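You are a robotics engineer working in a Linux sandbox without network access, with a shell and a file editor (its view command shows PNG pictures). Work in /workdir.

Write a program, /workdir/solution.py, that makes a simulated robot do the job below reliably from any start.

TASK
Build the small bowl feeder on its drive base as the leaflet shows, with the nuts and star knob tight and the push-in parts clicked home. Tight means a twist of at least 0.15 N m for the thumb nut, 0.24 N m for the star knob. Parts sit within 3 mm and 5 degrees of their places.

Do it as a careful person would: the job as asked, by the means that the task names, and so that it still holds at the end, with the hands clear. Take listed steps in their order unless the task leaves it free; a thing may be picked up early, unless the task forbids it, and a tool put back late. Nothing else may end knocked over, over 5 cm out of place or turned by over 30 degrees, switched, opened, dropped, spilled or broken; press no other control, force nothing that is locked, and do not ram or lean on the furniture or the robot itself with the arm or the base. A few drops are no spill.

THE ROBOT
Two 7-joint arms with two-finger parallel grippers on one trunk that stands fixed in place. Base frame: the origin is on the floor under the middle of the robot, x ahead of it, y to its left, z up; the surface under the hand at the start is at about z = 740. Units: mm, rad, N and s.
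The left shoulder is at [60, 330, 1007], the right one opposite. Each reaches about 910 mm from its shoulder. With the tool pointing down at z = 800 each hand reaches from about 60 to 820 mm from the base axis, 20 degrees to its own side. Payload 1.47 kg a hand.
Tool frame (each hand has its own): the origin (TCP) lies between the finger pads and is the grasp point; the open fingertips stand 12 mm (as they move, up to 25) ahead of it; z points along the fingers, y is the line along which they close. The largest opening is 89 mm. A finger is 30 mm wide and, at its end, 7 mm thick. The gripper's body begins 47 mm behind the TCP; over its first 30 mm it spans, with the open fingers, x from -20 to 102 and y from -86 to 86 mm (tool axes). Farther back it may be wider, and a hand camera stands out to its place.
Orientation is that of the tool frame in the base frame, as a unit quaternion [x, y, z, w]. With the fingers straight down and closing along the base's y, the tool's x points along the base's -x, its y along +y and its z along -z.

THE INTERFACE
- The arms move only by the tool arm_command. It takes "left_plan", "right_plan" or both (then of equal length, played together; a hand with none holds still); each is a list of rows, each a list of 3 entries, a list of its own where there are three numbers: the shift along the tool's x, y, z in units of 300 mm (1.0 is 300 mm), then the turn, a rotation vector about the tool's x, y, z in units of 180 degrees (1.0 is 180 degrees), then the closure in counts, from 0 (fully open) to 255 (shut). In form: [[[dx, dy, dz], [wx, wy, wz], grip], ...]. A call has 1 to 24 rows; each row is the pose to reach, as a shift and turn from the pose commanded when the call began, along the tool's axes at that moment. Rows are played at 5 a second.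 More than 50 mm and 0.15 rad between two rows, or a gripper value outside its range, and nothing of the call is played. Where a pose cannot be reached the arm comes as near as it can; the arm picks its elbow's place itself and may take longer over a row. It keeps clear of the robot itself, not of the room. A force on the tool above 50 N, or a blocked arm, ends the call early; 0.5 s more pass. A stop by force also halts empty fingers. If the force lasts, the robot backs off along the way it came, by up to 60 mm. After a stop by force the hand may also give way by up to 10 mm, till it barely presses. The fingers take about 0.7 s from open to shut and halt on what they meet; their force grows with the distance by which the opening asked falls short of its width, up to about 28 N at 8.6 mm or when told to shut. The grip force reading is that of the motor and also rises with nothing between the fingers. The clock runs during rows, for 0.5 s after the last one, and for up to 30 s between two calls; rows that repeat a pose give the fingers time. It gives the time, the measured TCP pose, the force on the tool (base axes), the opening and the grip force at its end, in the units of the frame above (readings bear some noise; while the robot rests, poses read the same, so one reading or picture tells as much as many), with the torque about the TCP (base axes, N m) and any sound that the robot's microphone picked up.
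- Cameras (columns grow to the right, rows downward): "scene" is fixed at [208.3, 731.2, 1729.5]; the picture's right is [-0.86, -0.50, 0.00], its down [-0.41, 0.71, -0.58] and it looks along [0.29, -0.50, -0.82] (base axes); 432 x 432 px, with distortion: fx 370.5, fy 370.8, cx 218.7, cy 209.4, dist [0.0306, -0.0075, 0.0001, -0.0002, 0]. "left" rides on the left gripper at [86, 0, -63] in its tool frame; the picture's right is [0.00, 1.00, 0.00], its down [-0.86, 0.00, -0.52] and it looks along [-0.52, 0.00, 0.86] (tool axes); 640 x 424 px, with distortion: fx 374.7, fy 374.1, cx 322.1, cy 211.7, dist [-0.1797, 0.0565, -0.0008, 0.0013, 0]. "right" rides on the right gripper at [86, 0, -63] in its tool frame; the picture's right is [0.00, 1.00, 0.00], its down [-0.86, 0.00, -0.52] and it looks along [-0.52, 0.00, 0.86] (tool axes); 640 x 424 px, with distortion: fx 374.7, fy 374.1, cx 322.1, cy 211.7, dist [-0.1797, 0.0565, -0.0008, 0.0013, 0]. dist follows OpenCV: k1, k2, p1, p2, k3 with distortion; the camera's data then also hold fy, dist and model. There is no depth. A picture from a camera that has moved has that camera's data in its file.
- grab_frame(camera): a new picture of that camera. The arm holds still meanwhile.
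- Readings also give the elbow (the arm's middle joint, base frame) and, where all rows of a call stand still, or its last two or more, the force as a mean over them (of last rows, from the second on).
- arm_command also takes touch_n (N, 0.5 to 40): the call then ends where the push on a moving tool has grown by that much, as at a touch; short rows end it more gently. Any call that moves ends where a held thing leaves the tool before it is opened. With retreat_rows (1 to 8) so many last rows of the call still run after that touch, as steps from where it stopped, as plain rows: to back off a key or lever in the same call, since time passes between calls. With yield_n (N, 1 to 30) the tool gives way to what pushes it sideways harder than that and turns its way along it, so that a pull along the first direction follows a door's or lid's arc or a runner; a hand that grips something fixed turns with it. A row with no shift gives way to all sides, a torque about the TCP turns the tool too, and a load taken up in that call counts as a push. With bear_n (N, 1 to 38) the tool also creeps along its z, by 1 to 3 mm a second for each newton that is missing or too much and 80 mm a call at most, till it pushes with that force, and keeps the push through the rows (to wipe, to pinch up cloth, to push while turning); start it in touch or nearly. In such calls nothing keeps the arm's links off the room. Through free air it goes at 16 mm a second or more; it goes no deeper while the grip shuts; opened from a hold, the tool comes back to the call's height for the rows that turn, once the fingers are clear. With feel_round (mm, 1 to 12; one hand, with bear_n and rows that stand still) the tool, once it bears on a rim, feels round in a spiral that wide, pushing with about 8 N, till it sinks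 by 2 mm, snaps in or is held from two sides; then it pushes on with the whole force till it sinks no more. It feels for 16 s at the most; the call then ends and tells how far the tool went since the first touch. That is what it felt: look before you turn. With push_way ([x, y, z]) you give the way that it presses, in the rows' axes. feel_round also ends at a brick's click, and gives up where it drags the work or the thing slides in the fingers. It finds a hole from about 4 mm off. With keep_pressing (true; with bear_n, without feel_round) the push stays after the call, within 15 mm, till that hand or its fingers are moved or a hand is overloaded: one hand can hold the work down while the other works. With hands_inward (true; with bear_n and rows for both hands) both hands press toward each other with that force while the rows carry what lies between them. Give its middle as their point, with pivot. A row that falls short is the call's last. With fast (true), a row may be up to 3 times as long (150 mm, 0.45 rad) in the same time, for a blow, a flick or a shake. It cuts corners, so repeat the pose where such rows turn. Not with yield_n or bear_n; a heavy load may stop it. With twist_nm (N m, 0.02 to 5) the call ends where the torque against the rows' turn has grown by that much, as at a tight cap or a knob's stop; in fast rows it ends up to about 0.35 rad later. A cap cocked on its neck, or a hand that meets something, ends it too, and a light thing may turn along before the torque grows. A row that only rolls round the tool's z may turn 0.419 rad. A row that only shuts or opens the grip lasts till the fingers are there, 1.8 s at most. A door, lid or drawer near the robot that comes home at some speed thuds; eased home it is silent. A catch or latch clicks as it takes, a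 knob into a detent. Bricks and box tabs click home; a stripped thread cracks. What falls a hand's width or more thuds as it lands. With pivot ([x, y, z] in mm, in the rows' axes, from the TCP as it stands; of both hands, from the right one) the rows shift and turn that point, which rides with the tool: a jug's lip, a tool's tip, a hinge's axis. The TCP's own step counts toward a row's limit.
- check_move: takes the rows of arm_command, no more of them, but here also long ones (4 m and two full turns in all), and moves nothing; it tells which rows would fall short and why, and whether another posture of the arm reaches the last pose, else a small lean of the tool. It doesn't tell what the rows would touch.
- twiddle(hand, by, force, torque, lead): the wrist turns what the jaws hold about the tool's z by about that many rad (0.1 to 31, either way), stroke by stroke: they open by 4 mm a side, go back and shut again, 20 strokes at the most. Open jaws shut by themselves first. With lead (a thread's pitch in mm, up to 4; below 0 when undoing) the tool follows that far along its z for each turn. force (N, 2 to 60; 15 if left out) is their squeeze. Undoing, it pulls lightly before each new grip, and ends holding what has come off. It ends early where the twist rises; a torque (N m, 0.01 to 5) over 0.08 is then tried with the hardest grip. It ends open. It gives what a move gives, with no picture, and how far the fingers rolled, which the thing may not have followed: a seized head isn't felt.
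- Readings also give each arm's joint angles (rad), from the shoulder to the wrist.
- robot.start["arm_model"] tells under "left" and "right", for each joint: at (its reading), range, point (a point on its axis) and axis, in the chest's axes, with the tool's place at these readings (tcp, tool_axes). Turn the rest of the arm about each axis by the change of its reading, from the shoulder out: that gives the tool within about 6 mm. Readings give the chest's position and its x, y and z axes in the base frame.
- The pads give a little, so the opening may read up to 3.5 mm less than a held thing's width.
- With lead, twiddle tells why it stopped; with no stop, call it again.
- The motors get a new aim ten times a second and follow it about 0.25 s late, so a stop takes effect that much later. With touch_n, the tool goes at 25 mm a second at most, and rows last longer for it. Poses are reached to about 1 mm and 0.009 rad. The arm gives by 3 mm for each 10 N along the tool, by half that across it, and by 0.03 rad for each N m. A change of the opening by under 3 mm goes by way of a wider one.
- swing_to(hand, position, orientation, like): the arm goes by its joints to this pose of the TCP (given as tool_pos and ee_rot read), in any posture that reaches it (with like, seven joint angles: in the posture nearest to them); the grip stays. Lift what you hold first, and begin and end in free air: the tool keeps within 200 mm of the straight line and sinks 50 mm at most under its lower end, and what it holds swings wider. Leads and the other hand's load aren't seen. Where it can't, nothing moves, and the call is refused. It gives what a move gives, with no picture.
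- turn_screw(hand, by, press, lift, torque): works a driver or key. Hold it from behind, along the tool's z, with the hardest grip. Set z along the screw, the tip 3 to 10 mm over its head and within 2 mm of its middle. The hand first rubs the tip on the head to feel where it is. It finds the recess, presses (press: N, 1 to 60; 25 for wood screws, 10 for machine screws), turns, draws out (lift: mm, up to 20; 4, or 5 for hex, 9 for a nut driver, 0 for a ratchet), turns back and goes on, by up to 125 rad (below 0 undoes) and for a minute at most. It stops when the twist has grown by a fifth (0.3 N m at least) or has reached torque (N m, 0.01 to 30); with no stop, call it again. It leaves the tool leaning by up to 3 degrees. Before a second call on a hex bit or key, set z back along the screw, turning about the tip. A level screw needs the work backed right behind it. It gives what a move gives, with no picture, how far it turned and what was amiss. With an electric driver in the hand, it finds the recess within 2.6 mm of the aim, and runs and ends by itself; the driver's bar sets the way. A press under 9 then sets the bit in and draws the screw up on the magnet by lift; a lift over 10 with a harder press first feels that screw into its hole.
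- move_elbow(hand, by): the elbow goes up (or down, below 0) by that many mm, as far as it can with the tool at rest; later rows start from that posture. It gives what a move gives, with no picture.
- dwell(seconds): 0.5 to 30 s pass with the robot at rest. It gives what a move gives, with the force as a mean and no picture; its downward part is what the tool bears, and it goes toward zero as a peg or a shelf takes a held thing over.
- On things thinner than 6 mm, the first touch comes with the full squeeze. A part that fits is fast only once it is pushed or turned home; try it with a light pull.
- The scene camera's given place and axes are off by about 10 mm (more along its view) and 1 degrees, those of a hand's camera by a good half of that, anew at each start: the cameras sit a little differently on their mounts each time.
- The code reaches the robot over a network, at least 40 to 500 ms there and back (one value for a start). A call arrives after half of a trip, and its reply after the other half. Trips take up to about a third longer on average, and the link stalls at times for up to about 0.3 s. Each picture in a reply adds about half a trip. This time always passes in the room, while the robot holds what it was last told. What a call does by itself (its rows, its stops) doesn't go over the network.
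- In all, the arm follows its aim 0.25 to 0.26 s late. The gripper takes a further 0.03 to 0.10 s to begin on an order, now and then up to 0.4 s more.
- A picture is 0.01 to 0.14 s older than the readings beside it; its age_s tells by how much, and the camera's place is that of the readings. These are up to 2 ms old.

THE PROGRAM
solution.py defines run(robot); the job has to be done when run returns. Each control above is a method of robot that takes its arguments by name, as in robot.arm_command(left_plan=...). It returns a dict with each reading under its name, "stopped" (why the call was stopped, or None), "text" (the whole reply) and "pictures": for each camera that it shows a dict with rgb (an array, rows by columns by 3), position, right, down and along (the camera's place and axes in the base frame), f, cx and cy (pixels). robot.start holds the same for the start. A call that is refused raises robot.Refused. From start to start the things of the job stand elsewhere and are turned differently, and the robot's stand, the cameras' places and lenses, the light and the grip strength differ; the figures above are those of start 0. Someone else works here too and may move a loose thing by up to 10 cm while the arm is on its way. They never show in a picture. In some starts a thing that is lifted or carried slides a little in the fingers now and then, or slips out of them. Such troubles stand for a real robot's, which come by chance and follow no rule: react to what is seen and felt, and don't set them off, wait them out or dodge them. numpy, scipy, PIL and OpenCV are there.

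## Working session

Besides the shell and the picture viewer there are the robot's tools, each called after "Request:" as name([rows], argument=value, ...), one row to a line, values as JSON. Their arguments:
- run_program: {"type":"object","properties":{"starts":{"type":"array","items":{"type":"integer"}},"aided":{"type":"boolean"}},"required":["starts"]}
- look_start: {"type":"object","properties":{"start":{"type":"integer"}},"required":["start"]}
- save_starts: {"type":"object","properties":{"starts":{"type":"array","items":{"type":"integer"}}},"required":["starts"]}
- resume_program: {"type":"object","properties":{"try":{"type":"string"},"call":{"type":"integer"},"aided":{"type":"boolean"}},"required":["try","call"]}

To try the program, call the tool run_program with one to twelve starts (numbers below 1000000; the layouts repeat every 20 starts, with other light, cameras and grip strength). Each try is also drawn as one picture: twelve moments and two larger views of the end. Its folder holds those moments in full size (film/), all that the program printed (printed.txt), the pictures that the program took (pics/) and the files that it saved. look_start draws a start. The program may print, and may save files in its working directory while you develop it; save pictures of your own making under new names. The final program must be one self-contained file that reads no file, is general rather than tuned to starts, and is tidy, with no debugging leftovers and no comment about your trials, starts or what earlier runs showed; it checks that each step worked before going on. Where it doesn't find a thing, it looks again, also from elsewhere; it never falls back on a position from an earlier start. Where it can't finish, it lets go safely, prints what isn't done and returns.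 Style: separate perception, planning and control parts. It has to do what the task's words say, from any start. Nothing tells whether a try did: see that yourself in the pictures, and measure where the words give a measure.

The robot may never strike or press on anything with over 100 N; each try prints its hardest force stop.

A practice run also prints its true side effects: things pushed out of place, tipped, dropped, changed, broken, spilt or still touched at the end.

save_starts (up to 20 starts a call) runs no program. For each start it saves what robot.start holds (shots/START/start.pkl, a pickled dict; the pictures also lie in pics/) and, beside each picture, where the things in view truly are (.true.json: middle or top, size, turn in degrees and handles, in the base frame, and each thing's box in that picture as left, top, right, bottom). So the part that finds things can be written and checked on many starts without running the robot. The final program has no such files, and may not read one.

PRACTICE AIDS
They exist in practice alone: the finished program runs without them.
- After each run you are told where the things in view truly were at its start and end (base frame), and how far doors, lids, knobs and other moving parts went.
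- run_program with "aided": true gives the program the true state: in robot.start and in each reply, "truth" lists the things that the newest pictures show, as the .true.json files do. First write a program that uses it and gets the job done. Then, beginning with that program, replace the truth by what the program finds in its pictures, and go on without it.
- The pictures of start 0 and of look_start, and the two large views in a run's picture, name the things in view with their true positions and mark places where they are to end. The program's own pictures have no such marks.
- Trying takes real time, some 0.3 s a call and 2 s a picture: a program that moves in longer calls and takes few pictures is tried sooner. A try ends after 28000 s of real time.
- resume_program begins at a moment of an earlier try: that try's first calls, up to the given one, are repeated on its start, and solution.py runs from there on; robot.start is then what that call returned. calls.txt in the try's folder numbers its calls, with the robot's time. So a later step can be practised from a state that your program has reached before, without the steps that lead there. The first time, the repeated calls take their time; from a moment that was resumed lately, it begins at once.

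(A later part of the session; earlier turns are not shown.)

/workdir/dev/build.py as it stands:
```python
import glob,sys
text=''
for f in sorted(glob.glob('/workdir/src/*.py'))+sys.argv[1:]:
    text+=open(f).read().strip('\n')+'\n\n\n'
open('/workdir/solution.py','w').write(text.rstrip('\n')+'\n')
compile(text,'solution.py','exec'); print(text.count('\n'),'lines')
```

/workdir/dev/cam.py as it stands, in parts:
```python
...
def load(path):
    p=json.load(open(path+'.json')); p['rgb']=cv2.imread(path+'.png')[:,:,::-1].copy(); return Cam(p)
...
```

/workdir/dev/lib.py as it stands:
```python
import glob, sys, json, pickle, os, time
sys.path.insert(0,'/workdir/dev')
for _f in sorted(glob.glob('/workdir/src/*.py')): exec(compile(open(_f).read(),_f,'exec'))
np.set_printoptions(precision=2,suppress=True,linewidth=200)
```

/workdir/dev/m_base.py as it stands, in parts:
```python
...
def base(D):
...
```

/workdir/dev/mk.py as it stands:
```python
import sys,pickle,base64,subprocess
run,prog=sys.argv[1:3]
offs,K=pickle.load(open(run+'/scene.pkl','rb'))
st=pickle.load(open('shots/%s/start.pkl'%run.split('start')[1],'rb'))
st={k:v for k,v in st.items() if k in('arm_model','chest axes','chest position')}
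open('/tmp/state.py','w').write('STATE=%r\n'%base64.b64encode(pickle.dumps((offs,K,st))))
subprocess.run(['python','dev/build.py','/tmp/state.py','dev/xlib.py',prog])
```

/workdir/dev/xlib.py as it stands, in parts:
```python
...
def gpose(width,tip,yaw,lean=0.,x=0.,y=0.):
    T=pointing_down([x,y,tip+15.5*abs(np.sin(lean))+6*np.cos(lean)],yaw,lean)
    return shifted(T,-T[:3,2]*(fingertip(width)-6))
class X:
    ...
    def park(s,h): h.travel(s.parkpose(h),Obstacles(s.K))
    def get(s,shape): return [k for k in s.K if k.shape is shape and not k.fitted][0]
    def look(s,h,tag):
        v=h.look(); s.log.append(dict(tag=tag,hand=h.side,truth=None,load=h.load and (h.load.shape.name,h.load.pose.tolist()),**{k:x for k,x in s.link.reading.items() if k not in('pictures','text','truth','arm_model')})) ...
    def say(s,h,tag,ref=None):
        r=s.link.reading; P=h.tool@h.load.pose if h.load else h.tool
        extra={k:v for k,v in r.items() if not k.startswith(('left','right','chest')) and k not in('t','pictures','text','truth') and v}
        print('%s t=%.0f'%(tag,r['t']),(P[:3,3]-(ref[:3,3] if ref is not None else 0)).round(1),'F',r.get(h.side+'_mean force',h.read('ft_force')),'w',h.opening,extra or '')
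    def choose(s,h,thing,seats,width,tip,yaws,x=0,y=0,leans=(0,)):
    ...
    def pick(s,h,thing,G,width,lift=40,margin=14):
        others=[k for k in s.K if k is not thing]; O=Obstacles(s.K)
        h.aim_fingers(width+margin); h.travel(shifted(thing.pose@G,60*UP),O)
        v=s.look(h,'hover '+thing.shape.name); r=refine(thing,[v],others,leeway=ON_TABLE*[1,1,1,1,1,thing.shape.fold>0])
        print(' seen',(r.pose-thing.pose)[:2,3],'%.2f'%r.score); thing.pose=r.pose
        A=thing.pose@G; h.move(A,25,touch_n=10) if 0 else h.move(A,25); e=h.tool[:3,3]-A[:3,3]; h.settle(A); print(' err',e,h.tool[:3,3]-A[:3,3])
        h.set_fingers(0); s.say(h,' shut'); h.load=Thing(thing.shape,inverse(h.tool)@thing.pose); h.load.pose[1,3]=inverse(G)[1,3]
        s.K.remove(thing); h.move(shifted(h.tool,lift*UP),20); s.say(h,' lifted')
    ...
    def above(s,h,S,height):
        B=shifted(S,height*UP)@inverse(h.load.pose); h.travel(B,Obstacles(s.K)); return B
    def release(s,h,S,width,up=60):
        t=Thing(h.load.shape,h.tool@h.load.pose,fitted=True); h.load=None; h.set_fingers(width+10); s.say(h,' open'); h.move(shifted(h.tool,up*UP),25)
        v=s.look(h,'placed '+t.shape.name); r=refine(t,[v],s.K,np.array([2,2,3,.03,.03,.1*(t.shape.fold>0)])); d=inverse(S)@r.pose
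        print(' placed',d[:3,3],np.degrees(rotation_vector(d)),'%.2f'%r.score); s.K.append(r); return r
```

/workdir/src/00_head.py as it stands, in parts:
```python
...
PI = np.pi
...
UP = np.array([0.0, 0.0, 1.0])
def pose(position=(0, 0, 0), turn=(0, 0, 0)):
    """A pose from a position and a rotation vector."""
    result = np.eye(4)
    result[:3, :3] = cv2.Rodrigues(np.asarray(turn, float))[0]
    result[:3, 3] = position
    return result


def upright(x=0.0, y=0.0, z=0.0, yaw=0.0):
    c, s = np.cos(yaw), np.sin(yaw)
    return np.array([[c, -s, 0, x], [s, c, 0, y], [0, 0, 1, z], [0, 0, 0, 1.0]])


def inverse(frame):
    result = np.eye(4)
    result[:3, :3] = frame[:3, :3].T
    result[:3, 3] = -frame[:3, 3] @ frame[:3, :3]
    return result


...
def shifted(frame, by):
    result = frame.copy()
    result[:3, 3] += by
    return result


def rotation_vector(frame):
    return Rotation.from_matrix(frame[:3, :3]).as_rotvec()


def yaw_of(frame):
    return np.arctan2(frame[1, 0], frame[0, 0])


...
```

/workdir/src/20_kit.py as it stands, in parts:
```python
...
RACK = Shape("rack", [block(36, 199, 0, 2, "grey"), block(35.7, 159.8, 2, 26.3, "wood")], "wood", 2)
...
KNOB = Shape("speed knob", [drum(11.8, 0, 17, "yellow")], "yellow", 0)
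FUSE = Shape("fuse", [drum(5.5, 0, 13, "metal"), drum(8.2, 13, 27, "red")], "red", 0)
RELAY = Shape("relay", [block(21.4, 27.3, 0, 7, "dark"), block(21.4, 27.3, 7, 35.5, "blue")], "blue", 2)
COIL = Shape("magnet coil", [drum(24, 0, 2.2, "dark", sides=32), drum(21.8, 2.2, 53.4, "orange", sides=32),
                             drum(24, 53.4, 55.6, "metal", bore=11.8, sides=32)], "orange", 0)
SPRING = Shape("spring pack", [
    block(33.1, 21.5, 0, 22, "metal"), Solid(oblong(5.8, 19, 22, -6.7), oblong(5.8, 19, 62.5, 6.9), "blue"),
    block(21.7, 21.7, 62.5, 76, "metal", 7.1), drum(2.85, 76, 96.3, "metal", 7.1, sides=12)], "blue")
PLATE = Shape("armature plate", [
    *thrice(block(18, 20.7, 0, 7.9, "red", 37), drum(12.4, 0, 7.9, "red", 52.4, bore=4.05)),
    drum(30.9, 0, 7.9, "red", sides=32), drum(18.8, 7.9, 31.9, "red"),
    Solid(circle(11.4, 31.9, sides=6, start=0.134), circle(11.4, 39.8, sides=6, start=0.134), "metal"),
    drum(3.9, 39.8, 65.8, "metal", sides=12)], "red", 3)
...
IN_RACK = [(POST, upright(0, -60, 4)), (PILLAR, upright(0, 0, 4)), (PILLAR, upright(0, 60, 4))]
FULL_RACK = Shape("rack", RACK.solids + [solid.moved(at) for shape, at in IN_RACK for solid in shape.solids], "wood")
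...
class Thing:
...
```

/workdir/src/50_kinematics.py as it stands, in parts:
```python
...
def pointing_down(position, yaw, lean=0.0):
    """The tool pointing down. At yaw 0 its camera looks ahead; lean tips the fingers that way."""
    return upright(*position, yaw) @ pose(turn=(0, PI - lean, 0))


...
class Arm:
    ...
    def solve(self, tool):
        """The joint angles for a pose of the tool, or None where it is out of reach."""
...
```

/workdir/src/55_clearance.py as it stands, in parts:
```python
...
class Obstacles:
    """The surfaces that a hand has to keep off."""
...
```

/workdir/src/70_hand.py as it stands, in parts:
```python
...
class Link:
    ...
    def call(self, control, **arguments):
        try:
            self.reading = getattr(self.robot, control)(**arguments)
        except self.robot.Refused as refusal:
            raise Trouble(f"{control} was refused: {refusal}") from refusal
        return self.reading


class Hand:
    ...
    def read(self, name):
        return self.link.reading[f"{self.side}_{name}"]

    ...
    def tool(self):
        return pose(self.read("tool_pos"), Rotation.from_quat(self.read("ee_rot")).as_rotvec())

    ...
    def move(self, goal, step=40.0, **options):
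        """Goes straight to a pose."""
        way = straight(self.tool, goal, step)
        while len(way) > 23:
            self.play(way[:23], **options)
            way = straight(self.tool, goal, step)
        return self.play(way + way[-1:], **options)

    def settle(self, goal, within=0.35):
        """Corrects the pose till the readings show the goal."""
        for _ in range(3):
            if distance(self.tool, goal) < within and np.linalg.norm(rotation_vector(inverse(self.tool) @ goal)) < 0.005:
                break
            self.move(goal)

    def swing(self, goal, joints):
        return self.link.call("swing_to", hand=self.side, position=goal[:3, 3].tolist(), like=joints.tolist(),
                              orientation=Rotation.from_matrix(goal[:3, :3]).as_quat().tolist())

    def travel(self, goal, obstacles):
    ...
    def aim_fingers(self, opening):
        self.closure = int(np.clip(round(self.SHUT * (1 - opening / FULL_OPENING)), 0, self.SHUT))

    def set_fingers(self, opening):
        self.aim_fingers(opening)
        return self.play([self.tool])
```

```bash
cd /workdir && ls runs/008_start1 runs/008_start1/film | head -60; cat runs/008_start1/printed.txt | cut -c1-220 | head -80; ls v; ls start0/pics
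```

```text
runs/008_start1:
calls.txt
film
film.png
log.json
pics
printed.txt
solution.py

runs/008_start1/film:
00_0s.png
01_22s.png
02_38s.png
03_50s.png
04_68s.png
05_80s.png
06_99s.png
07_111s.png
08_124s.png
09_146s.png
10_174s.png
11_184s.png
speed knob gaps [23.62  4.88]
 seen [ 0.14 -0.36] 0.63
 err [-1.74 -1.24 -0.63] [-0.44  0.06 -0.23]
 shut t=29 [ 536.5 -285.   768.4] F [-0.11, 0.15, -0.1] w 24.0 
 lifted t=31 [ 537.8 -281.2  780.1] F [-0.2, 0.6, -0.9] w 24.0 
 held [-2.   -0.14  2.65] [ 0.38 -1.7  -0.  ] 0.40
 over t=40 [-0.  -0.4 17.2] F [-0.2, 0.0, 0.2] w 24.0 
 touch t=42 [ 0.1 -0.1  1.6] F [1.8, 1.4, -0.2] w 24.0 {'stopped': "stopped in row 7 (right hand): the force on the tool changed by as much as was asked; the commanded pose now lies on the row's line, as far along as the
 bear 8 t=44 [ 0.1 -0.1  1.5] F [-4.74, 1.16, 7.45] w 24.0 
 bear 16 t=46 [ 0.1 -0.   1.2] F [-8.22, -0.17, 14.81] w 24.0 
 bear 24 t=48 [ 1.6  0.4 -2.2] F [-9.3, -1.52, 21.43] w 24.0 
t: 47.9
left_tool_pos: [328.9, 429.9, 1100.3]
left_ee_rot: [0.923, -0.384, 0.002, 0.001]
left_ft_force: [-0.5, -0.3, 0.2]
left_mean force: [-0.1, -0.1, 0.3]
left_ft_torque: [-0.02, 0.01, 0.01]
left_gripper_width: 88.7
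left_grip_force: 0.2
left_joint angles: [-0.326, -0.637, -0.021, 2.222, -0.009, 1.557, -1.131]
left_elbow: [-64.2, 287.1, 1274.9]
right_tool_pos: [549.0, -164.4, 811.2]
right_ee_rot: [0.991, 0.13, 0.002, -0.001]
right_ft_force: [-10.5, -2.9, 24.3]
right_mean force: [-9.3, -1.52, 21.43]
right_ft_torque: [-0.28, 0.36, 0.01]
right_gripper_width: 24.0
right_grip_force: 27.9
right_joint angles: [0.316, 0.367, 0.01, 2.049, -0.002, 0.721, 0.065]
right_elbow: [204.5, -279.5, 1264.1]
right joints allow a turn about the tool's z of: [3.665, -3.84]
chest position: [-0.5, -0.0, 1007.0]
chest axes: [[1.0, 0.0, 0.0007], [0.0, 1.0, -0.0001], [-0.0007, 0.0001, 1.0]]
 held [-0.98  0.23 -0.48] [-0.48  2.39  0.01] 0.18
 open t=50 [ 549.4 -164.9  810.8] F [-0.08, 0.01, 0.69] w 33.1 {'heard': 'pop'}
 placed [ 0.14 -0.23  0.38] [ 0.11 -0.32 -0.02] 0.67
fuse gaps [15.52  4.45]
 seen [-0.52  0.16] 0.52
 err [ 1.76 -0.44 -0.19] [ 0.16 -0.14  0.11]
 shut t=70 [ 451.3 -516.6  779.7] F [-0.29, 0.24, -0.12] w 17.0 
 lifted t=72 [ 449.7 -515.2  778.6] F [0.8, -1.2, 0.4] w 17.0 
 held [-1.57 -0.16  2.15] [ 0.01 -0.28  0.02] 0.46
 over t=83 [-0.4  1.  16.5] F [-0.5, -0.1, -0.2] w 17.0 
 touch t=85 [-0.4  1.1 11.8] F [-0.5, 0.1, 1.3] w 17.0 {'stopped': "stopped in row 3 (right hand): the force on the tool changed by as much as was asked; the commanded pose now lies on the row's line, as far along as the
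 bear 8 t=87 [ 0.  -0.2  8.5] F [-2.99, -2.14, 5.77] w 17.0 
 bear 16 t=89 [ 0.5 -0.1  0.7] F [-5.1, -3.79, 10.62] w 17.0 {'heard': 'snap'}
 bear 24 t=90 [ 1.9  0.2 -1.1] F [-9.25, -5.43, 21.63] w 17.0 
 held [-2.65  0.03  0.19] [ 0.31 -0.39  0.04] 0.28
 open t=93 [ 594.4 -164.4  823.4] F [-0.06, 0.01, -0.02] w 26.7 
 placed [ 1.05 -0.89  1.46] [-0.33  0.45 -0.19] 0.51
relay gaps [30.    6.92]
 seen [-0.61 -0.21] 0.59
 err [-1.03 -1.04  3.  ] [ 0.07 -0.04 -0.  ]
 shut t=105 [ 386.1 -337.8  779.4] F [0.05, -0.33, 0.12] w 27.9 
 lifted t=106 [ 386.2 -336.3  779.3] F [-0.3, 0.6, -0.3] w 27.9 
 held [-4.74  0.04  2.43] [0.25 6.13 0.33] 0.43
 over t=117 [ 0.7 -0.1 13.8] F [0.0, 0.1, -0.8] w 27.9 
 touch t=118 [-0.6 -0.2  7.8] F [2.0, 0.9, -1.6] w 27.9 {'stopped': "stopped in row 5 (right hand): the force on the tool changed by as much as was asked; the commanded pose now lies on the row's line, as far along as th
 bear 8 t=120 [-0.6  0.   6.9] F [-2.65, 0.36, 6.82] w 27.9 
 bear 16 t=122 [-0.5 -0.1  1.5] F [-6.18, -0.76, 12.64] w 27.9 {'heard': 'snap'}
 bear 24 t=124 [-0.2 -0.1  1.2] F [-11.23, -2.45, 21.63] w 27.9 
 held [-2.34  0.12  1.85] [-0.14  0.49 -0.15] 0.26
 open t=127 [ 637.8 -164.8  825.3] F [0.11, 0.11, 0.0] w 36.8 
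 placed [-0.81  0.62  2.59] [ 1.09 -0.12  0.42] 0.49
magnet coil gaps [26.38 16.14]
 seen [-0.38 -0.3 ] 0.61
 err [-1.5   0.48  1.08] [-0.1  -0.22 -0.02]
 shut t=155 [529.2 157.2 793. ] F [0.02, 0.52, 0.22] w 46.9 
 lifted t=156 [529.2 158.1 779.4] F [0.4, -1.0, -3.6] w 46.9 
 held [-0.4   0.4  -0.47] [-0.17 -0.01 -0.82] 0.41
 over t=167 [ 0.   0.5 78.3] F [0.1, 0.3, -3.8] w 46.9 
 touch t=174 [ 0.6 -0.4  0. ] F [-0.1, 0.1, -2.9] w 46.9 {'stopped': "stopped in row 6 (left hand): the force on the tool changed by as much as was asked; the commanded pose now lies on the row's line, as far along as th
 bear 8 t=176 [ 0.7 -0.6  0. ] F [-3.97, 2.64, 4.48] w 46.9 
 bear 16 t=178 [ 3.8 -1.7 -3.3] F [-4.04, 2.69, 9.05] w 45.3 
 bear 24 t=180 [  5.2  -3.7 -12.1] F [-3.11, 2.26, 14.3] w 46.1 
 held [-2.48 -0.2   2.06] [0.59 1.32 0.05] 0.06
 open t=182 [584.    2.  820.5] F [-0.29, 0.07, -0.11] w 58.4 
 placed [  4.85  -1.04 -10.81] [-0.08 -0.8  -0.21] 0.13
a.png
b.png
la.png
lb.png
lc.png
leaf0.png
leaf1.png
leaf10.png
leaf11.png
leaf12.png
leaf13.png
leaf2.png
leaf3.png
leaf4.png
leaf5.png
leaf6.png
leaf7.png
leaf8.png
leaf9.png
leaf_all.png
s0.png
s0_left.png
s0_right.png
s0_scene.png
s1.png
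s2.png
s3.png
s4.png
s5.png
s6.png
scenes0.png
scenes1.png
000_left.json
000_left.png
000_right.json
000_right.png
000_scene.json
000_scene.png
```

View /workdir/start0/pics/000_scene.png

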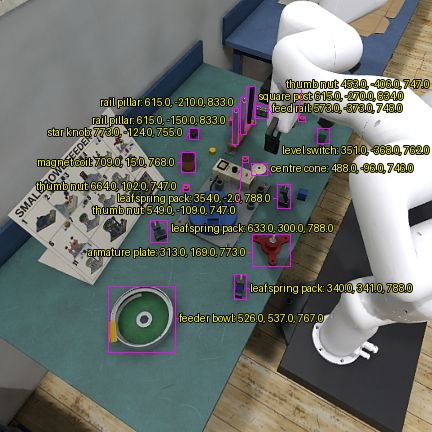

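View /workdir/v/leaf_all.png

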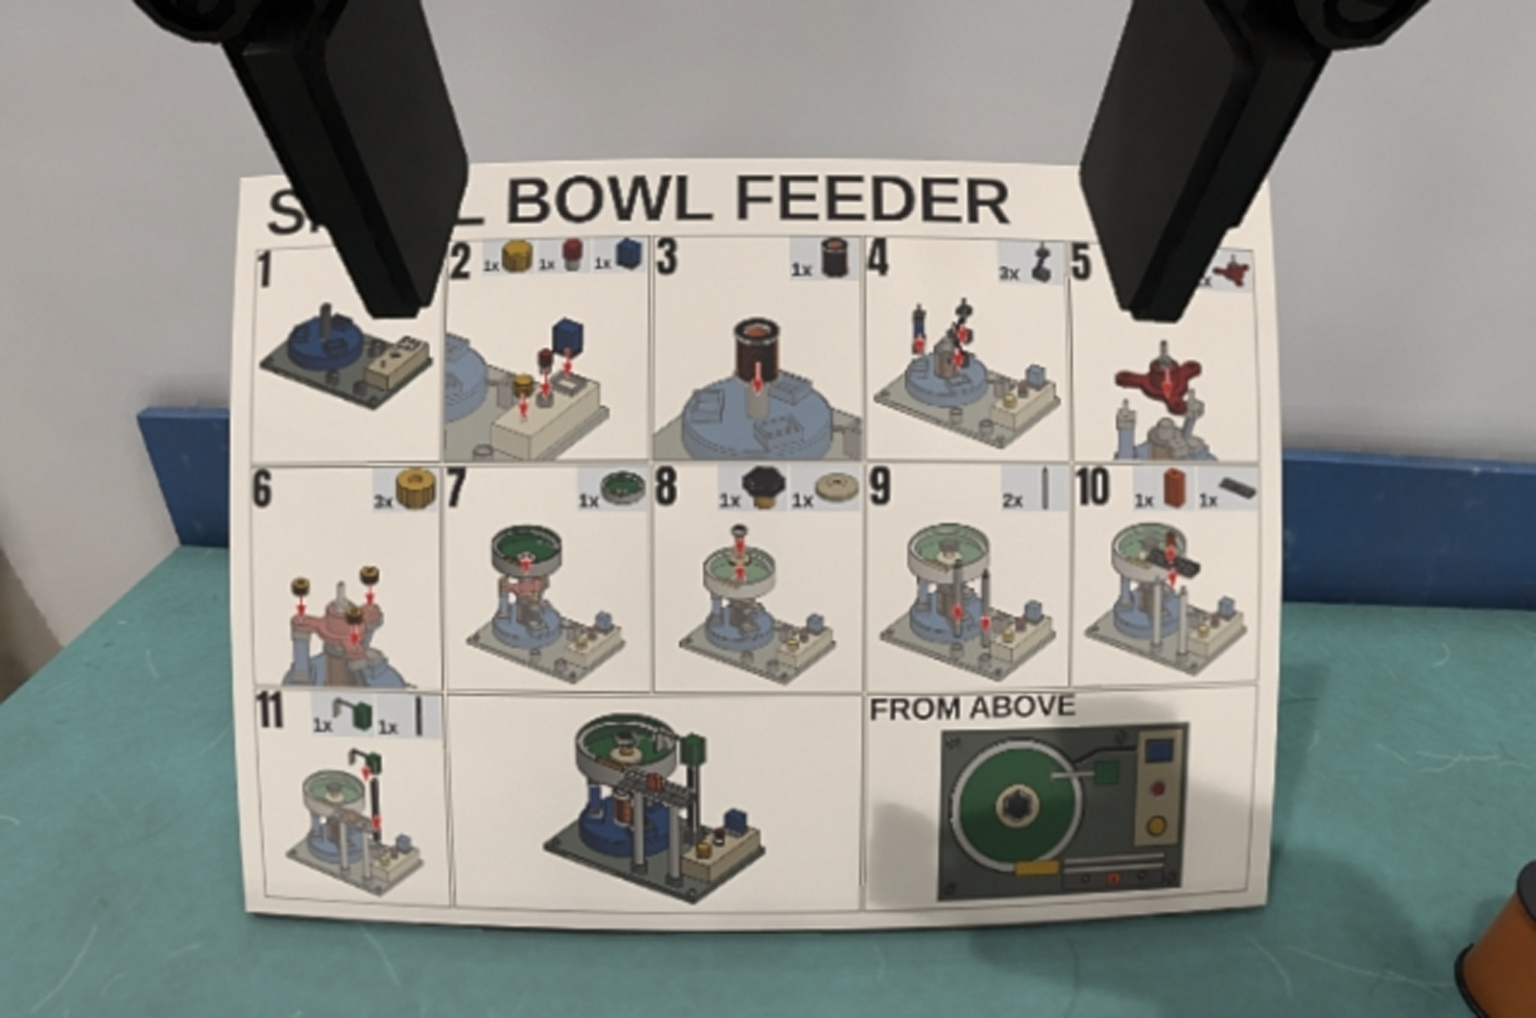

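View /workdir/runs/008_start1/film.png

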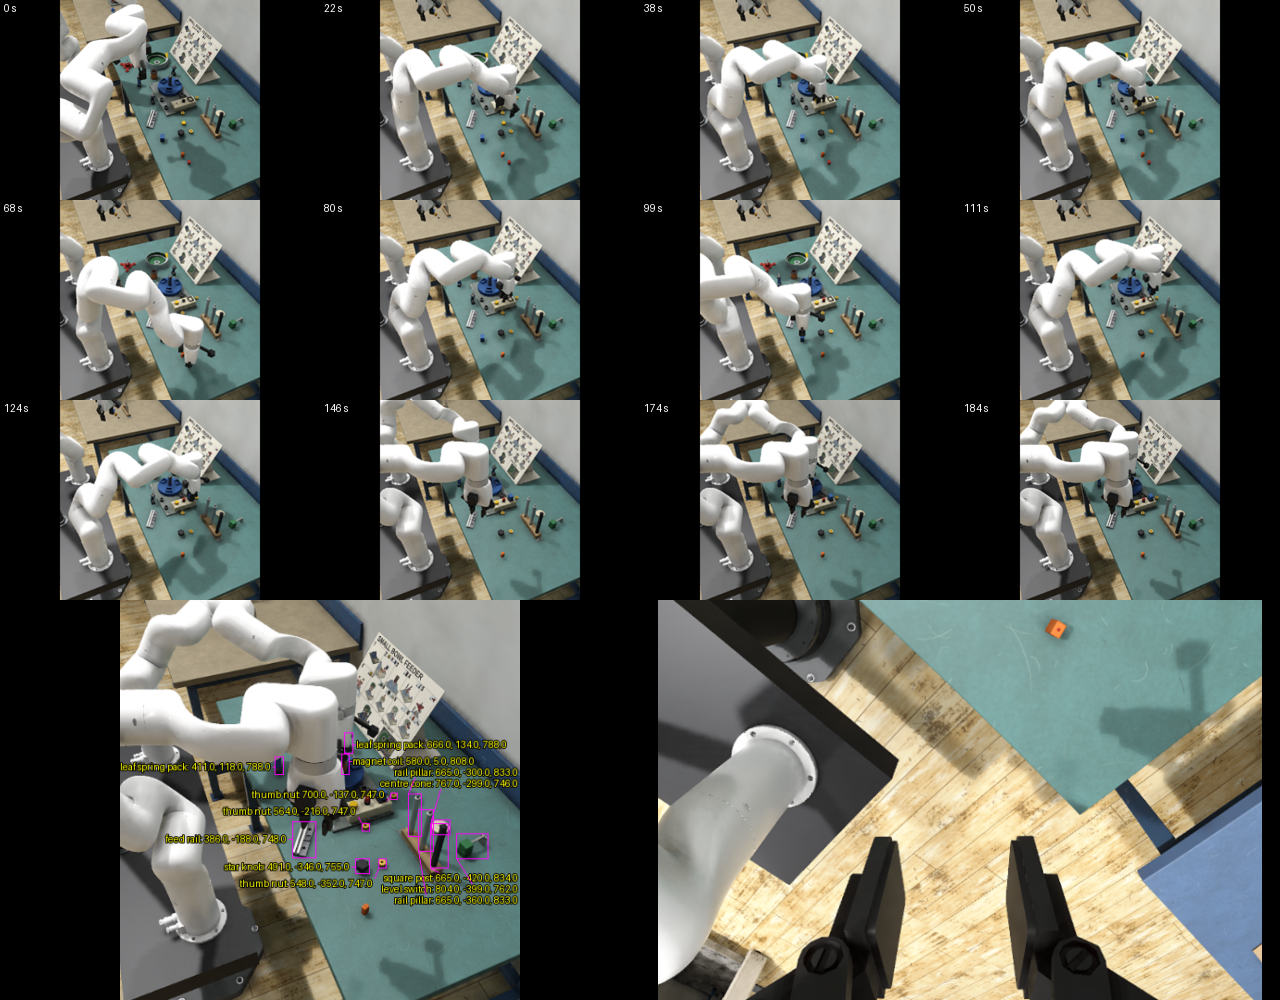

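```bash
cd /workdir && sed -n 1,45p runs/008_start1/calls.txt | cut -c1-260; grep -n -i "pop\|snap" runs/008_start1/printed.txt | cut -c1-600; python - <<'E'
import pickle
s=pickle.load(open('shots/1/start.pkl','rb'))
print(s['text'][:3000])
E
```

```text
1 2.5 s swing_to
2 5.1 s swing_to
3 21.5 s swing_to
4 22.6 s arm_command
5 22.8 s grab_frame
6 24.6 s arm_command
7 25.7 s arm_command
8 26.8 s arm_command
9 28.0 s arm_command
10 29.3 s arm_command
11 30.6 s arm_command
12 32.4 s arm_command
13 33.8 s swing_to
14 35.0 s arm_command
15 35.3 s grab_frame
16 36.6 s arm_command
17 37.8 s arm_command
18 38.9 s arm_command
19 40.0 s arm_command
20 42.1 s arm_command
21 44.1 s arm_command
22 46.0 s arm_command
23 47.9 s arm_command
24 48.2 s grab_frame
25 49.9 s arm_command
26 51.4 s arm_command
27 51.6 s grab_frame
28 61.9 s arm_command
29 63.6 s swing_to
30 65.0 s arm_command
31 65.2 s grab_frame
32 66.9 s arm_command
33 68.0 s arm_command
34 69.2 s arm_command
35 70.5 s arm_command
36 71.9 s arm_command
37 74.2 s arm_command
38 76.6 s swing_to
39 78.5 s arm_command
40 78.7 s grab_frame
41 80.0 s arm_command
42 81.1 s arm_command
43 82.2 s arm_command
44 83.3 s arm_command
45 84.8 s arm_command
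8: touch t=42 [ 0.1 -0.1  1.6] F [1.8, 1.4, -0.2] w 24.0 {'stopped': "stopped in row 7 (right hand): the force on the tool changed by as much as was asked; the commanded pose now lies on the row's line, as far along as the tool got", 'heard': 'snap', 'stopped in row 7 (right hand)': "the force on the tool changed by as much as was asked; the commanded pose now lies on the row's line, as far along as the tool got"}
35: open t=50 [ 549.4 -164.9  810.8] F [-0.08, 0.01, 0.69] w 33.1 {'heard': 'pop'}
46: bear 16 t=89 [ 0.5 -0.1  0.7] F [-5.1, -3.79, 10.62] w 17.0 {'heard': 'snap'}
60: bear 16 t=122 [-0.5 -0.1  1.5] F [-6.18, -0.76, 12.64] w 27.9 {'heard': 'snap'}
t: 0.0
left_tool_pos: [385.4, 69.0, 1136.2]
left_ee_rot: [0.0, 1.0, -0.001, 0.001]
left_ft_force: [-0.3, -1.5, -0.5]
left_ft_torque: [0.02, 0.01, 0.0]
left_gripper_width: 88.7
left_grip_force: 0.0
left_joint angles: [0.648, -0.183, 0.023, 1.752, 0.005, 1.571, -2.47]
left_elbow: [58.9, 330.8, 1302.6]
right_tool_pos: [326.9, -215.7, 1136.9]
right_ee_rot: [0.0, 1.0, 0.0, 0.0]
right_ft_force: [0.7, 0.1, 0.2]
right_ft_torque: [0.01, 0.01, 0.0]
right_gripper_width: 88.9
right_grip_force: 0.0
right_joint angles: [1.134, -0.695, -0.438, 2.073, -0.278, 1.71, -2.391]
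right_elbow: [18.4, -477.0, 1262.9]
chest position: [0.1, 0.1, 1007.0]
chest axes: [[1.0, 0.0004, 0.0], [-0.0004, 1.0, 0.0], [0.0, 0.0, 1.0]]
```

```bash
cd /workdir && tail -3 runs/008_start1/calls.txt && cat > dev/t.py <<'E'
from off import *
offs,K=pickle.load(open('runs/006_start1/scene.pkl','rb'))
for n,p in K: print(n,p[:3,3],round(np.degrees(yaw_of(p))), np.hypot(p[0,3]-60,p[1,3]-330).round(),np.hypot(p[0,3]-60,p[1,3]+330).round())
E
python dev/t.py; cat dev/boot.py | head -40; python - <<'E'
import json,glob
t=json.load(open(glob.glob('/workdir/shots/1/pics/*scene.true.json')[0]))
print(str(t)[:1500])
E
```

```text
103 181.9 s arm_command
104 183.4 s arm_command
105 183.7 s grab_frame
drive base [579.82   5.37 740.  ] 0 613.0 619.0
leaflet [852. 188. 740.] 0 805.0 946.0
rack [ 664.82 -359.62  740.  ] 0 917.0 606.0
feeder bowl [607.83 300.79 740.  ] 76 549.0 835.0
armature plate [396.47 342.96 740.  ] 9 337.0 752.0
magnet coil [529.37 156.92 740.  ] -1 500.0 676.0
spring pack [435.96 -62.51 740.  ] -94 544.0 461.0
spring pack [665.38 134.81 740.  ] -88 636.0 763.0
spring pack [410.44 117.66 740.  ] 62 410.0 569.0
level switch [ 777.23 -402.16  740.  ] 7 1025.0 721.0
relay [ 386.53 -337.24  740.  ] 157 743.0 327.0
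feed rail [ 391.46 -191.82  740.  ] 55 618.0 359.0
centre cone [ 767.23 -299.15  740.  ] -2 947.0 708.0
star knob [ 491.09 -345.33  740.  ] 12 801.0 431.0
thumb nut [ 700.36 -136.37  740.  ] 7 792.0 669.0
thumb nut [ 564.22 -216.3   740.  ] 3 743.0 517.0
thumb nut [ 547.93 -352.17  740.  ] 0 839.0 488.0
speed knob [ 536.8  -284.61  740.  ] -7 778.0 479.0
rail sensor [ 442.3  -465.31  740.  ] 16 882.0 406.0
fuse [ 451.66 -516.82  740.  ] -1 933.0 434.0
from off import *
def truthpose(t):
    s=NAMES[t['name']]; yaw=np.radians(t['yaw']); T=upright(0,0,740+(4 if s in(PILLAR,POST) else 0),yaw)
    c=place(T,s.centre*[1,1,0]); T[:2,3]=np.array(t['centre'][:2])-c[:2]
    return Thing(s,T)
def boot(d):
    V,cams,truth=loadviews(d); t0=time.time()
    S=[v for v in V if v.tag=='survey']
    seeds=patches(BASE,np.eye(4),S,[],np.array([520,0]),np.array([350,650]))
    b=match_colours(Thing(BASE,upright(*seeds[0],740)),S,[],40,np.arange(72)*PI/36)
    print(d,seeds[:3].ravel(),b.pose[:2,3],np.degrees(yaw_of(b.pose)).round(1),round(b.score,2),round(time.time()-t0,1))
    b=calibrate(b,S,[],(8,6,4,3,2,1.5,1))
    print('   ',b.pose[:2,3],[np.r_[c.offset[:3,3],100*rotation_vector(c.offset)] for c in cams.values()])
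    b=calibrate(b,V,[],(4,3,2,1.5,1,1,.8,.8))
    print('   ',b.pose[:2,3],[np.r_[c.offset[:3,3],100*rotation_vector(c.offset)] for c in cams.values()],np.degrees(yaw_of(b.pose)).round(2),round(time.time()-t0,1))
    return V,cams,truth,b
if __name__=='__main__':
  for d in RUNS:
    V,cams,truth,b=boot(d)
    T=[truthpose(t) for t in truth]; out=[]
    for t in T:
        r=refine(t,best_views(V,t.middle,5),[b]+[o for o in T if o is not t]); out.append((t.shape.name,r.pose))
        print('      %-15s'%t.shape.name,(r.middle-t.middle)[:2],'%.1f %.2f'%(np.degrees(wrap(yaw_of(r.pose)-yaw_of(t.pose))),r.score)) if d==RUNS[0] else None
    pickle.dump((b.pose,{k:c.offset for k,c in cams.items()},out),open(d+'/boot.pkl','wb'))
{'time_s': 0.0, 'things': [{'name': 'magnet coil', 'centre': [529.0, 157.0, 768.0], 'size': [48.0, 46.0, 56.0], 'yaw': -7.0, 'tilt': 0, 'foot_top_z': [740.0, 796.0], 'box': [195, 150, 211, 172]}, {'name': 'leaf spring pack', 'centre': [666.0, 134.0, 788.0], 'size': [35.0, 22.0, 97.0], 'yaw': -88.0, 'tilt': 0, 'foot_top_z': [740.0, 837.0], 'box': [240, 138, 251, 165]}, {'name': 'leaf spring pack', 'centre': [436.0, -63.0, 788.0], 'size': [35.0, 22.0, 97.0], 'yaw': -95.0, 'tilt': 0, 'foot_top_z': [740.0, 837.0], 'box': [195, 199, 206, 227]}, {'name': 'leaf spring pack', 'centre': [411.0, 118.0, 788.0], 'size': [35.0, 22.0, 97.0], 'yaw': 61.0, 'tilt': 0, 'foot_top_z': [740.0, 837.0], 'box': [166, 159, 176, 188]}, {'name': 'armature plate', 'centre': [405.0, 349.0, 773.0], 'size': [115.0, 108.0, 67.0], 'yaw': -73.0, 'tilt': 0, 'foot_top_z': [740.0, 807.0], 'box': [129, 127, 156, 156]}, {'name': 'feeder bowl', 'centre': [610.0, 300.0, 767.0], 'size': [160.0, 163.0, 54.0], 'yaw': 76.0, 'tilt': 0, 'foot_top_z': [740.0, 794.0], 'box': [186, 113, 234, 150]}, {'name':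 'centre cone', 'centre': [767.0, -299.0, 746.0], 'size': [52.0, 49.0, 12.0], 'yaw': 44.0, 'tilt': 0, 'foot_top_z': [740.0, 752.0], 'box': [336, 237, 356, 253]}, {'name': 'feed rail', 'centre': [386.0, -188.0, 748.0], 'size': [124.0, 38.0, 16.0], 'yaw': 55.0, 'tilt': 0, 'foot_top_z': [740.0, 756.0], 'box': [186, 237, 211, 278]}, {'name': 'square post', 'centre': [665.0, -420.0, 834.0], 'size': [14.0, 14.0, 180.0], 'yaw': -
```

```bash
cd /workdir && cat > dev/e6.py <<'E'
def fitted(x,items):
    for shape,at in items:
        t=x.get(shape); t.pose=x.base.pose@at; t.fitted=True
def run(robot):
    x=X(robot,True); h=x.H['left']; h.aim_fingers(h.opening)
    h.move(shifted(h.tool,100*UP)); out=[]
    def rec(tag,C):
        e=h.tool[:3,3]-C[:3,3]; a=np.degrees(rotation_vector(h.tool@inverse(C)))
        out.append(dict(tag=tag,C=C.tolist(),T=h.tool.tolist(),q=h.read('joint angles')))
        print('%-16s t=%.1f'%(tag,x.link.reading['t']),e.round(1),a.round(2))
    def go(tag,d,n,rep=0,**o):
        nonlocal C
        G=shifted(C,d); into=inverse(C); way=[shifted(C,np.array(d)*k/n) for k in range(1,n+1)]+[G]*rep
        x.link.call('arm_command',left_plan=[[((into@T)[:3,3]/300).tolist(),[0,0,0],h.closure] for T in way],**o); C=G; rec(tag,C)
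    def dw(): x.link.call('dwell',seconds=1.0); rec('  dwell',C)
    for P,yaw in(([560,150,1000],1.5),([700,250,980],-2.0)):
        C=pointing_down(P,yaw); h.swing(C,h.arm.solve(C)); rec('swing',C); dw()
        go('down60/2',[0,0,-60],2); dw(); go('down30/6',[0,0,-30],6); dw(); go('down5',[0,0,-5],2); go('down5',[0,0,-5],2)
        go('up5',[0,0,5],2); go('up40/2',[0,0,40],2); dw(); go('x+.5',[.5,0,0],1); go('x+.5',[.5,0,0],1); go('x+1',[1,0,0],1); go('x-1',[-1,0,0],1); go('x-1',[-1,0,0],1)
        go('y+1',[0,1,0],1); go('y-1',[0,-1,0],1); go('x+20',[20,0,0],1); dw(); go('y-20',[0,-20,0],1); dw(); go('down40 rep4',[0,0,-40],2,4); go('up20 touch',[0,0,20],2,touch_n=5)
    json.dump(out,open('track.json','w'))
E
python dev/mk.py runs/006_start1 dev/e6.py
```

```text
1044 lines
```

Request:
resume_program(try="008_start1", call=105)

```text
start 1: the program ran to its end; ended at 253 s after 49 calls; force stops 0; side effects: none; picture: runs/009_start1/film.png
truly, at the start (base frame, mm): magnet coil middle [529.0, 157.0, 768.0], turned -7.0 degrees; leaf spring pack middle [666.0, 134.0, 788.0], turned -88.0 degrees; leaf spring pack middle [436.0, -63.0, 788.0], turned -95.0 degrees; leaf spring pack middle [411.0, 118.0, 788.0], turned 61.0 degrees; armature plate middle [405.0, 349.0, 773.0], turned -73.0 degrees; feeder bowl middle [610.0, 300.0, 767.0], turned 76.0 degrees; centre cone middle [767.0, -299.0, 746.0], turned 44.0 degrees; feed rail middle [386.0, -188.0, 748.0], turned 55.0 degrees; square post middle [665.0, -420.0, 834.0], turned -90.0 degrees; level switch middle [804.0, -399.0, 762.0], turned -173.0 degrees; thumb nut middle [564.0, -216.0, 747.0], turned 134.0 degrees; thumb nut middle [548.0, -352.0, 747.0], turned 33.0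 degrees; thumb nut middle [700.0, -137.0, 747.0], turned 154.0 degrees; star knob middle [491.0, -346.0, 755.0], turned 162.0 degrees; rail pillar middle [665.0, -300.0, 833.0], turned -90.0 degrees; rail pillar middle [665.0, -360.0, 833.0], turned -90.0 degrees
truly, at the end (base frame, mm): magnet coil middle [581.0, 5.0, 808.0], turned -30.0 degrees; leaf spring pack middle [666.0, 134.0, 788.0], turned -88.0 degrees; leaf spring pack middle [436.0, -63.0, 788.0], turned -95.0 degrees; leaf spring pack middle [411.0, 118.0, 788.0], turned 61.0 degrees; armature plate middle [405.0, 349.0, 773.0], turned -73.0 degrees; feeder bowl middle [610.0, 300.0, 767.0], turned 76.0 degrees; centre cone middle [767.0, -299.0, 746.0], turned 44.0 degrees; feed rail middle [386.0, -188.0, 748.0], turned 55.0 degrees; square post middle [665.0, -420.0, 834.0], turned -90.0 degrees; level switch middle [804.0, -399.0, 762.0], turned -173.0 degrees; thumb nut middle [564.0, -216.0, 747.0], turned 134.0 degrees; thumb nut middle [548.0, -352.0, 747.0], turned 33.0 degrees; thumb nut middle [700.0, -137.0, 747.0], turned 154.0 degrees; star knob middle [491.0, -346.0, 755.0], turned 162.0 degrees; rail pillar middle [665.0, -300.0, 833.0], turned -90.0 degrees; rail pillar middle [665.0, -360.0, 833.0], turned -90.0 degrees
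.7  0.6] [ 0.08 -0.08 -0.08]
up5              t=200.6 [ 0.  -0.6  0.8] [ 0.08 -0.08 -0.08]
up40/2           t=201.8 [ 0.6 -0.8  1. ] [ 0.08 -0.08 -0.08]
  dwell          t=203.5 [ 0.7 -0.8  1.1] [ 0.08 -0.08 -0.08]
x+.5             t=204.4 [ 0.2 -0.8  1.1] [ 0.08 -0.08 -0.08]
x+.5             t=205.4 [ 0.4 -1.1  1.1] [ 0.08 -0.08 -0.08]
x+1              t=206.3 [ 0.3 -1.1  0.1] [ 0.08 -0.08 -0.08]
x-1              t=207.2 [ 0.3 -0.5  0.1] [ 0.08 -0.08 -0.08]
x-1              t=208.2 [ 0.5 -0.2  0. ] [ 0.08 -0.08 -0.08]
y+1              t=209.1 [ 0.4 -1.2 -0.1] [ 0.08 -0.08 -0.08]
y-1              t=210.0 [ 0.9 -1.4 -0.1] [ 0.08 -0.08 -0.08]
x+20             t=210.9 [ 0.8 -1.8  1.1] [ 0.08 -0.08 -0.08]
  dwell          t=212.7 [ 0.5 -1.8  1. ] [ 0.08 -0.08 -0.08]
y-20             t=213.6 [ 0.3 -0.2  3.1] [ 0.23 -0.25  0.08]
  dwell          t=215.3 [ 0.4 -0.6  3. ] [ 0.08 -0.08 -0.08]
down40 rep4      t=217.2 [1.7 0.2 2.1] [ 0.08 -0.08 -0.08]
up20 touch       t=218.8 [ 0.  -0.4  1. ] [ 0.07 -0.25 -0.08]
swing            t=222.5 [ 0.1 -0.2  0.1] [-0.   -0.   -0.06]
  dwell          t=224.3 [ 0.1 -0.1  0.2] [-0.1  -0.06 -0.16]
down60/2         t=225.4 [-0.1  0.8  0. ] [-0.1  -0.06 -0.16]
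  dwell          t=227.1 [-0.3  0.5 -0.4] [-0.1  -0.06 -0.16]
down30/6         t=229.1 [-0.7  0.6  0.2] [-0.06  0.1  -0.16]
  dwell          t=230.8 [-0.6  0.5  0.4] [-0.1  -0.06 -0.16]
down5            t=231.9 [-0.5  0.7  0.4] [-0.1  -0.06 -0.16]
down5            t=233.0 [-0.3  0.3  1.1] [-0.1  -0.06 -0.16]
up5              t=234.2 [0.  0.2 0.4] [-0.1  -0.06 -0.16]
up40/2           t=235.3 [-1.3  1.4  0.2] [ 0.   -0.   -0.16]
  dwell          t=237.0 [-1.   1.2  0.5] [-0.1  -0.06 -0.16]
x+.5             t=237.9 [-1.  -0.5  0.5] [-0.1  -0.06 -0.16]
x+.5             t=238.9 [0.  0.4 0.3] [-0.1  -0.06 -0.16]
x+1              t=239.8 [-0.1 -0.2  0.3] [-0.1  -0.06 -0.16]
x-1              t=240.7 [ 0.9 -0.2  0.5] [-0.1  -0.06 -0.16]
x-1              t=241.7 [-0.4 -0.8  0.2] [-0.1  -0.06 -0.16]
y+1              t=242.6 [-0.3 -0.7  0. ] [-0.1  -0.06 -0.16]
y-1              t=243.5 [-0.3  0.2  0.1] [-0.1  -0.06 -0.16]
x+20             t=244.4 [ 0.4  1.9 -0.5] [-0.1  -0.06 -0.16]
  dwell          t=246.2 [ 0.1  1.6 -1. ] [-0.1  -0.06 -0.16]
y-20             t=247.3 [ 0.6  0.8 -0.5] [-0.1  -0.06 -0.16]
  dwell          t=249.0 [ 0.5  1.  -0.5] [-0.1  -0.06 -0.16]
down40 rep4      t=250.9 [-0.2 -0.2 -0.4] [-0.1  -0.06 -0.16]
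up20 touch       t=252.4 [ 0.4 -0.6  0.3] [-0.1  -0.06 -0.16]
```

```bash
cd /workdir && head -9 runs/009_start1/printed.txt; python - <<'E'
import json,numpy as np
np.set_printoptions(precision=3,suppress=True,linewidth=200)
o=json.load(open('runs/009_start1/track.json'))
for r in o[:24]: print('%-14s'%r['tag'],np.array(r['T'])[:3,3].round(1),np.array(r['q']))
E
```

```text
swing            t=189.0 [0.1 0.6 0.4] [ 0.08 -0.08 -0.16]
  dwell          t=190.7 [0.3 0.3 0.5] [ 0.08 -0.08 -0.08]
down60/2         t=191.9 [-1.3 -1.7  1.2] [ 0.07 -0.25 -0.08]
  dwell          t=193.6 [-1.1 -1.7  0.7] [ 0.08 -0.08 -0.08]
down30/6         t=195.5 [-0.2 -0.7  0.5] [ 0.07 -0.25 -0.08]
  dwell          t=197.3 [-0.3 -0.7  0.1] [ 0.08 -0.08 -0.08]
down5            t=198.4 [-0.1 -0.7  0.3] [ 0.08 -0.08 -0.08]
down5            t=199.5 [ 0.3 -0.7  0.6] [ 0.08 -0.08 -0.08]
up5              t=200.6 [ 0.  -0.6  0.8] [ 0.08 -0.08 -0.08]
swing          [ 560.1  150.6 1000.4] [ 0.316  0.187  0.031  1.717 -0.009  1.237 -1.293]
  dwell        [ 560.3  150.3 1000.5] [ 0.318  0.187  0.031  1.716 -0.009  1.237 -1.292]
down60/2       [558.7 148.3 941.2] [ 0.316  0.223  0.037  1.84  -0.012  1.077 -1.283]
  dwell        [558.9 148.3 940.7] [ 0.316  0.223  0.037  1.84  -0.012  1.077 -1.285]
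down30/6       [559.8 149.3 910.5] [ 0.312  0.257  0.038  1.887 -0.014  0.997 -1.285]
  dwell        [559.7 149.3 910.1] [ 0.312  0.257  0.038  1.887 -0.014  0.997 -1.285]
down5          [559.9 149.3 905.3] [ 0.312  0.264  0.038  1.892 -0.014  0.986 -1.285]
down5          [560.3 149.3 900.6] [ 0.312  0.271  0.038  1.897 -0.016  0.972 -1.285]
up5            [560.  149.4 905.8] [ 0.312  0.264  0.038  1.892 -0.016  0.986 -1.285]
up40/2         [560.6 149.2 946. ] [ 0.309  0.222  0.044  1.826 -0.012  1.091 -1.286]
  dwell        [560.7 149.2 946.1] [ 0.309  0.223  0.042  1.824 -0.014  1.093 -1.286]
x+.5           [560.7 149.2 946.1] [ 0.309  0.223  0.042  1.824 -0.014  1.093 -1.286]
x+.5           [561.4 148.9 946.1] [ 0.309  0.227  0.044  1.82  -0.014  1.094 -1.286]
x+1            [562.3 148.9 945.1] [ 0.307  0.23   0.042  1.819 -0.014  1.093 -1.286]
x-1            [561.3 149.5 945.1] [ 0.307  0.225  0.044  1.824 -0.014  1.089 -1.286]
x-1            [560.5 149.8 945. ] [ 0.307  0.222  0.044  1.829 -0.014  1.089 -1.286]
y+1            [560.4 149.8 944.9] [ 0.307  0.223  0.044  1.829 -0.014  1.089 -1.286]
y-1            [560.9 148.6 944.9] [ 0.309  0.225  0.044  1.824 -0.014  1.091 -1.285]
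x+20           [580.8 148.2 946.1] [ 0.3    0.288  0.04   1.735 -0.016  1.117 -1.295]
  dwell        [580.5 148.2 946. ] [ 0.302  0.286  0.04   1.738 -0.016  1.115 -1.295]
y-20           [580.3 129.8 948.1] [ 0.323  0.305  0.052  1.705 -0.021  1.129 -1.258]
  dwell        [580.4 129.4 948. ] [ 0.323  0.307  0.052  1.705 -0.021  1.129 -1.26 ]
down40 rep4    [581.7 130.2 907.1] [ 0.319  0.347  0.054  1.768 -0.024  1.026 -1.26 ]
up20 touch     [580.  129.6 926. ] [ 0.318  0.323  0.058  1.745 -0.023  1.07  -1.258]
```

```bash
cd /workdir && python - <<'E'
import re
s=open('dev/xlib.py').read()
s=s.replace("extra={k:v for k,v in r.items() if not k.startswith(('left','right','chest')) and k not in('t','pictures','text','truth') and v}",
"extra={k:(v[:60] if k=='stopped' and 'as much as' not in v else 'touch' if k=='stopped' else v) for k,v in r.items() if not k.startswith(('left','right','chest','stopped in')) and k not in('t','pictures','text','truth') and v}")
s+='''
    def done(s,items):
        for shape,at,*near in items:
            c=[k for k in s.K if k.shape is shape and not k.fitted]
            t=min(c,key=lambda k:np.hypot(*(k.pose[:2,3]-near[0]))) if near else c[0]
            t.pose=s.base.pose@at; t.fitted=True
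    def near(s,shape,xy): return min([k for k in s.K if k.shape is shape and not k.fitted],key=lambda k:np.hypot(*(k.pose[:2,3]-xy)))
    def unrack(s):
        r=s.get(FULL_RACK); r.shape=RACK; r.fitted=True
        s.K+=[Thing(sh,r.pose@at) for sh,at in IN_RACK]
R24=np.arange(24)*PI/12; R4=np.arange(4)*PI/2
def seat(x,t,at,width,tip,yaws,sym,entry,h,gx=0,gy=0,pushes=(10,),lift=40,leans=(0,),keep=False):
    h=x.H[h]
    G,S=x.choose(h,t,[x.base.pose@at@upright(yaw=a) for a in sym],width,tip,yaws,gx,gy,leans)
    x.pick(h,t,G,width,lift); x.above(h,S,entry+25); x.look(h,'held')
    B=S@inverse(h.load.pose); h.move(shifted(B,(entry+4)*UP)); h.settle(shifted(B,(entry+4)*UP)); x.say(h,' over',S)
    r=h.move(shifted(B,-3*UP),2.5,touch_n=3); x.say(h,' touch',S)
    for f in pushes:
        r=h.move(shifted(h.tool,(B[2,3]-8-h.tool[2,3])*UP),1.5,touch_n=f); x.say(h,' push %d'%f,S)
    if keep: return h,S
    return x.release(h,S,width)
SPR=[upright(yaw=k*2*PI/3)@upright(52,0,40,-PI/2) for k in range(3)]
FIRST=[(KNOB,upright(-32,-170,45)),(FUSE,upright(13,-170,44.6)),(RELAY,upright(58,-170,44.6)),(COIL,upright(0,0,40))]
'''
open('dev/xlib.py','w').write(s)
E
cat > dev/e7.py <<'E'
def run(robot):
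    x=X(robot,True); h=x.H['left']; h.aim_fingers(h.opening); x.done(FIRST); x.unrack()
    h.move(shifted(h.tool,60*UP))
    for xy,at in zip(((665,135),(410,118),(436,-62)),SPR):
        seat(x,x.near(SPRING,xy),at,21.7,58,R4,(0,),13,'left',7.1)
    seat(x,x.get(PLATE),upright(0,0,116,np.radians(-7.67)),37.6,12,R24,np.arange(3)*2*PI/3,21,'left',pushes=(6,))
    x.park(h); h=x.H['right']
    A=x.base.pose@FIRST[0][1]@gpose(23.6,4,1.4); h.aim_fingers(36); h.travel(shifted(A,50*UP),Obstacles(x.K)); x.look(h,'knob'); h.move(A,20); h.settle(A); h.set_fingers(0); x.say(h,'shut',A)
    h.move(shifted(h.tool,4*UP),.5,touch_n=2); x.say(h,'pull',A)
    h.move(shifted(A,-5*UP),.5,touch_n=8); x.say(h,'push',A)
    h.move(shifted(h.tool,4*UP),.5,touch_n=2); x.say(h,'pull',A)
    h.set_fingers(34); x.say(h,'open',A); h.move(shifted(A,60*UP)); x.park(h)
E
python dev/mk.py runs/006_start1 dev/e7.py
```

```text
1058 lines
```

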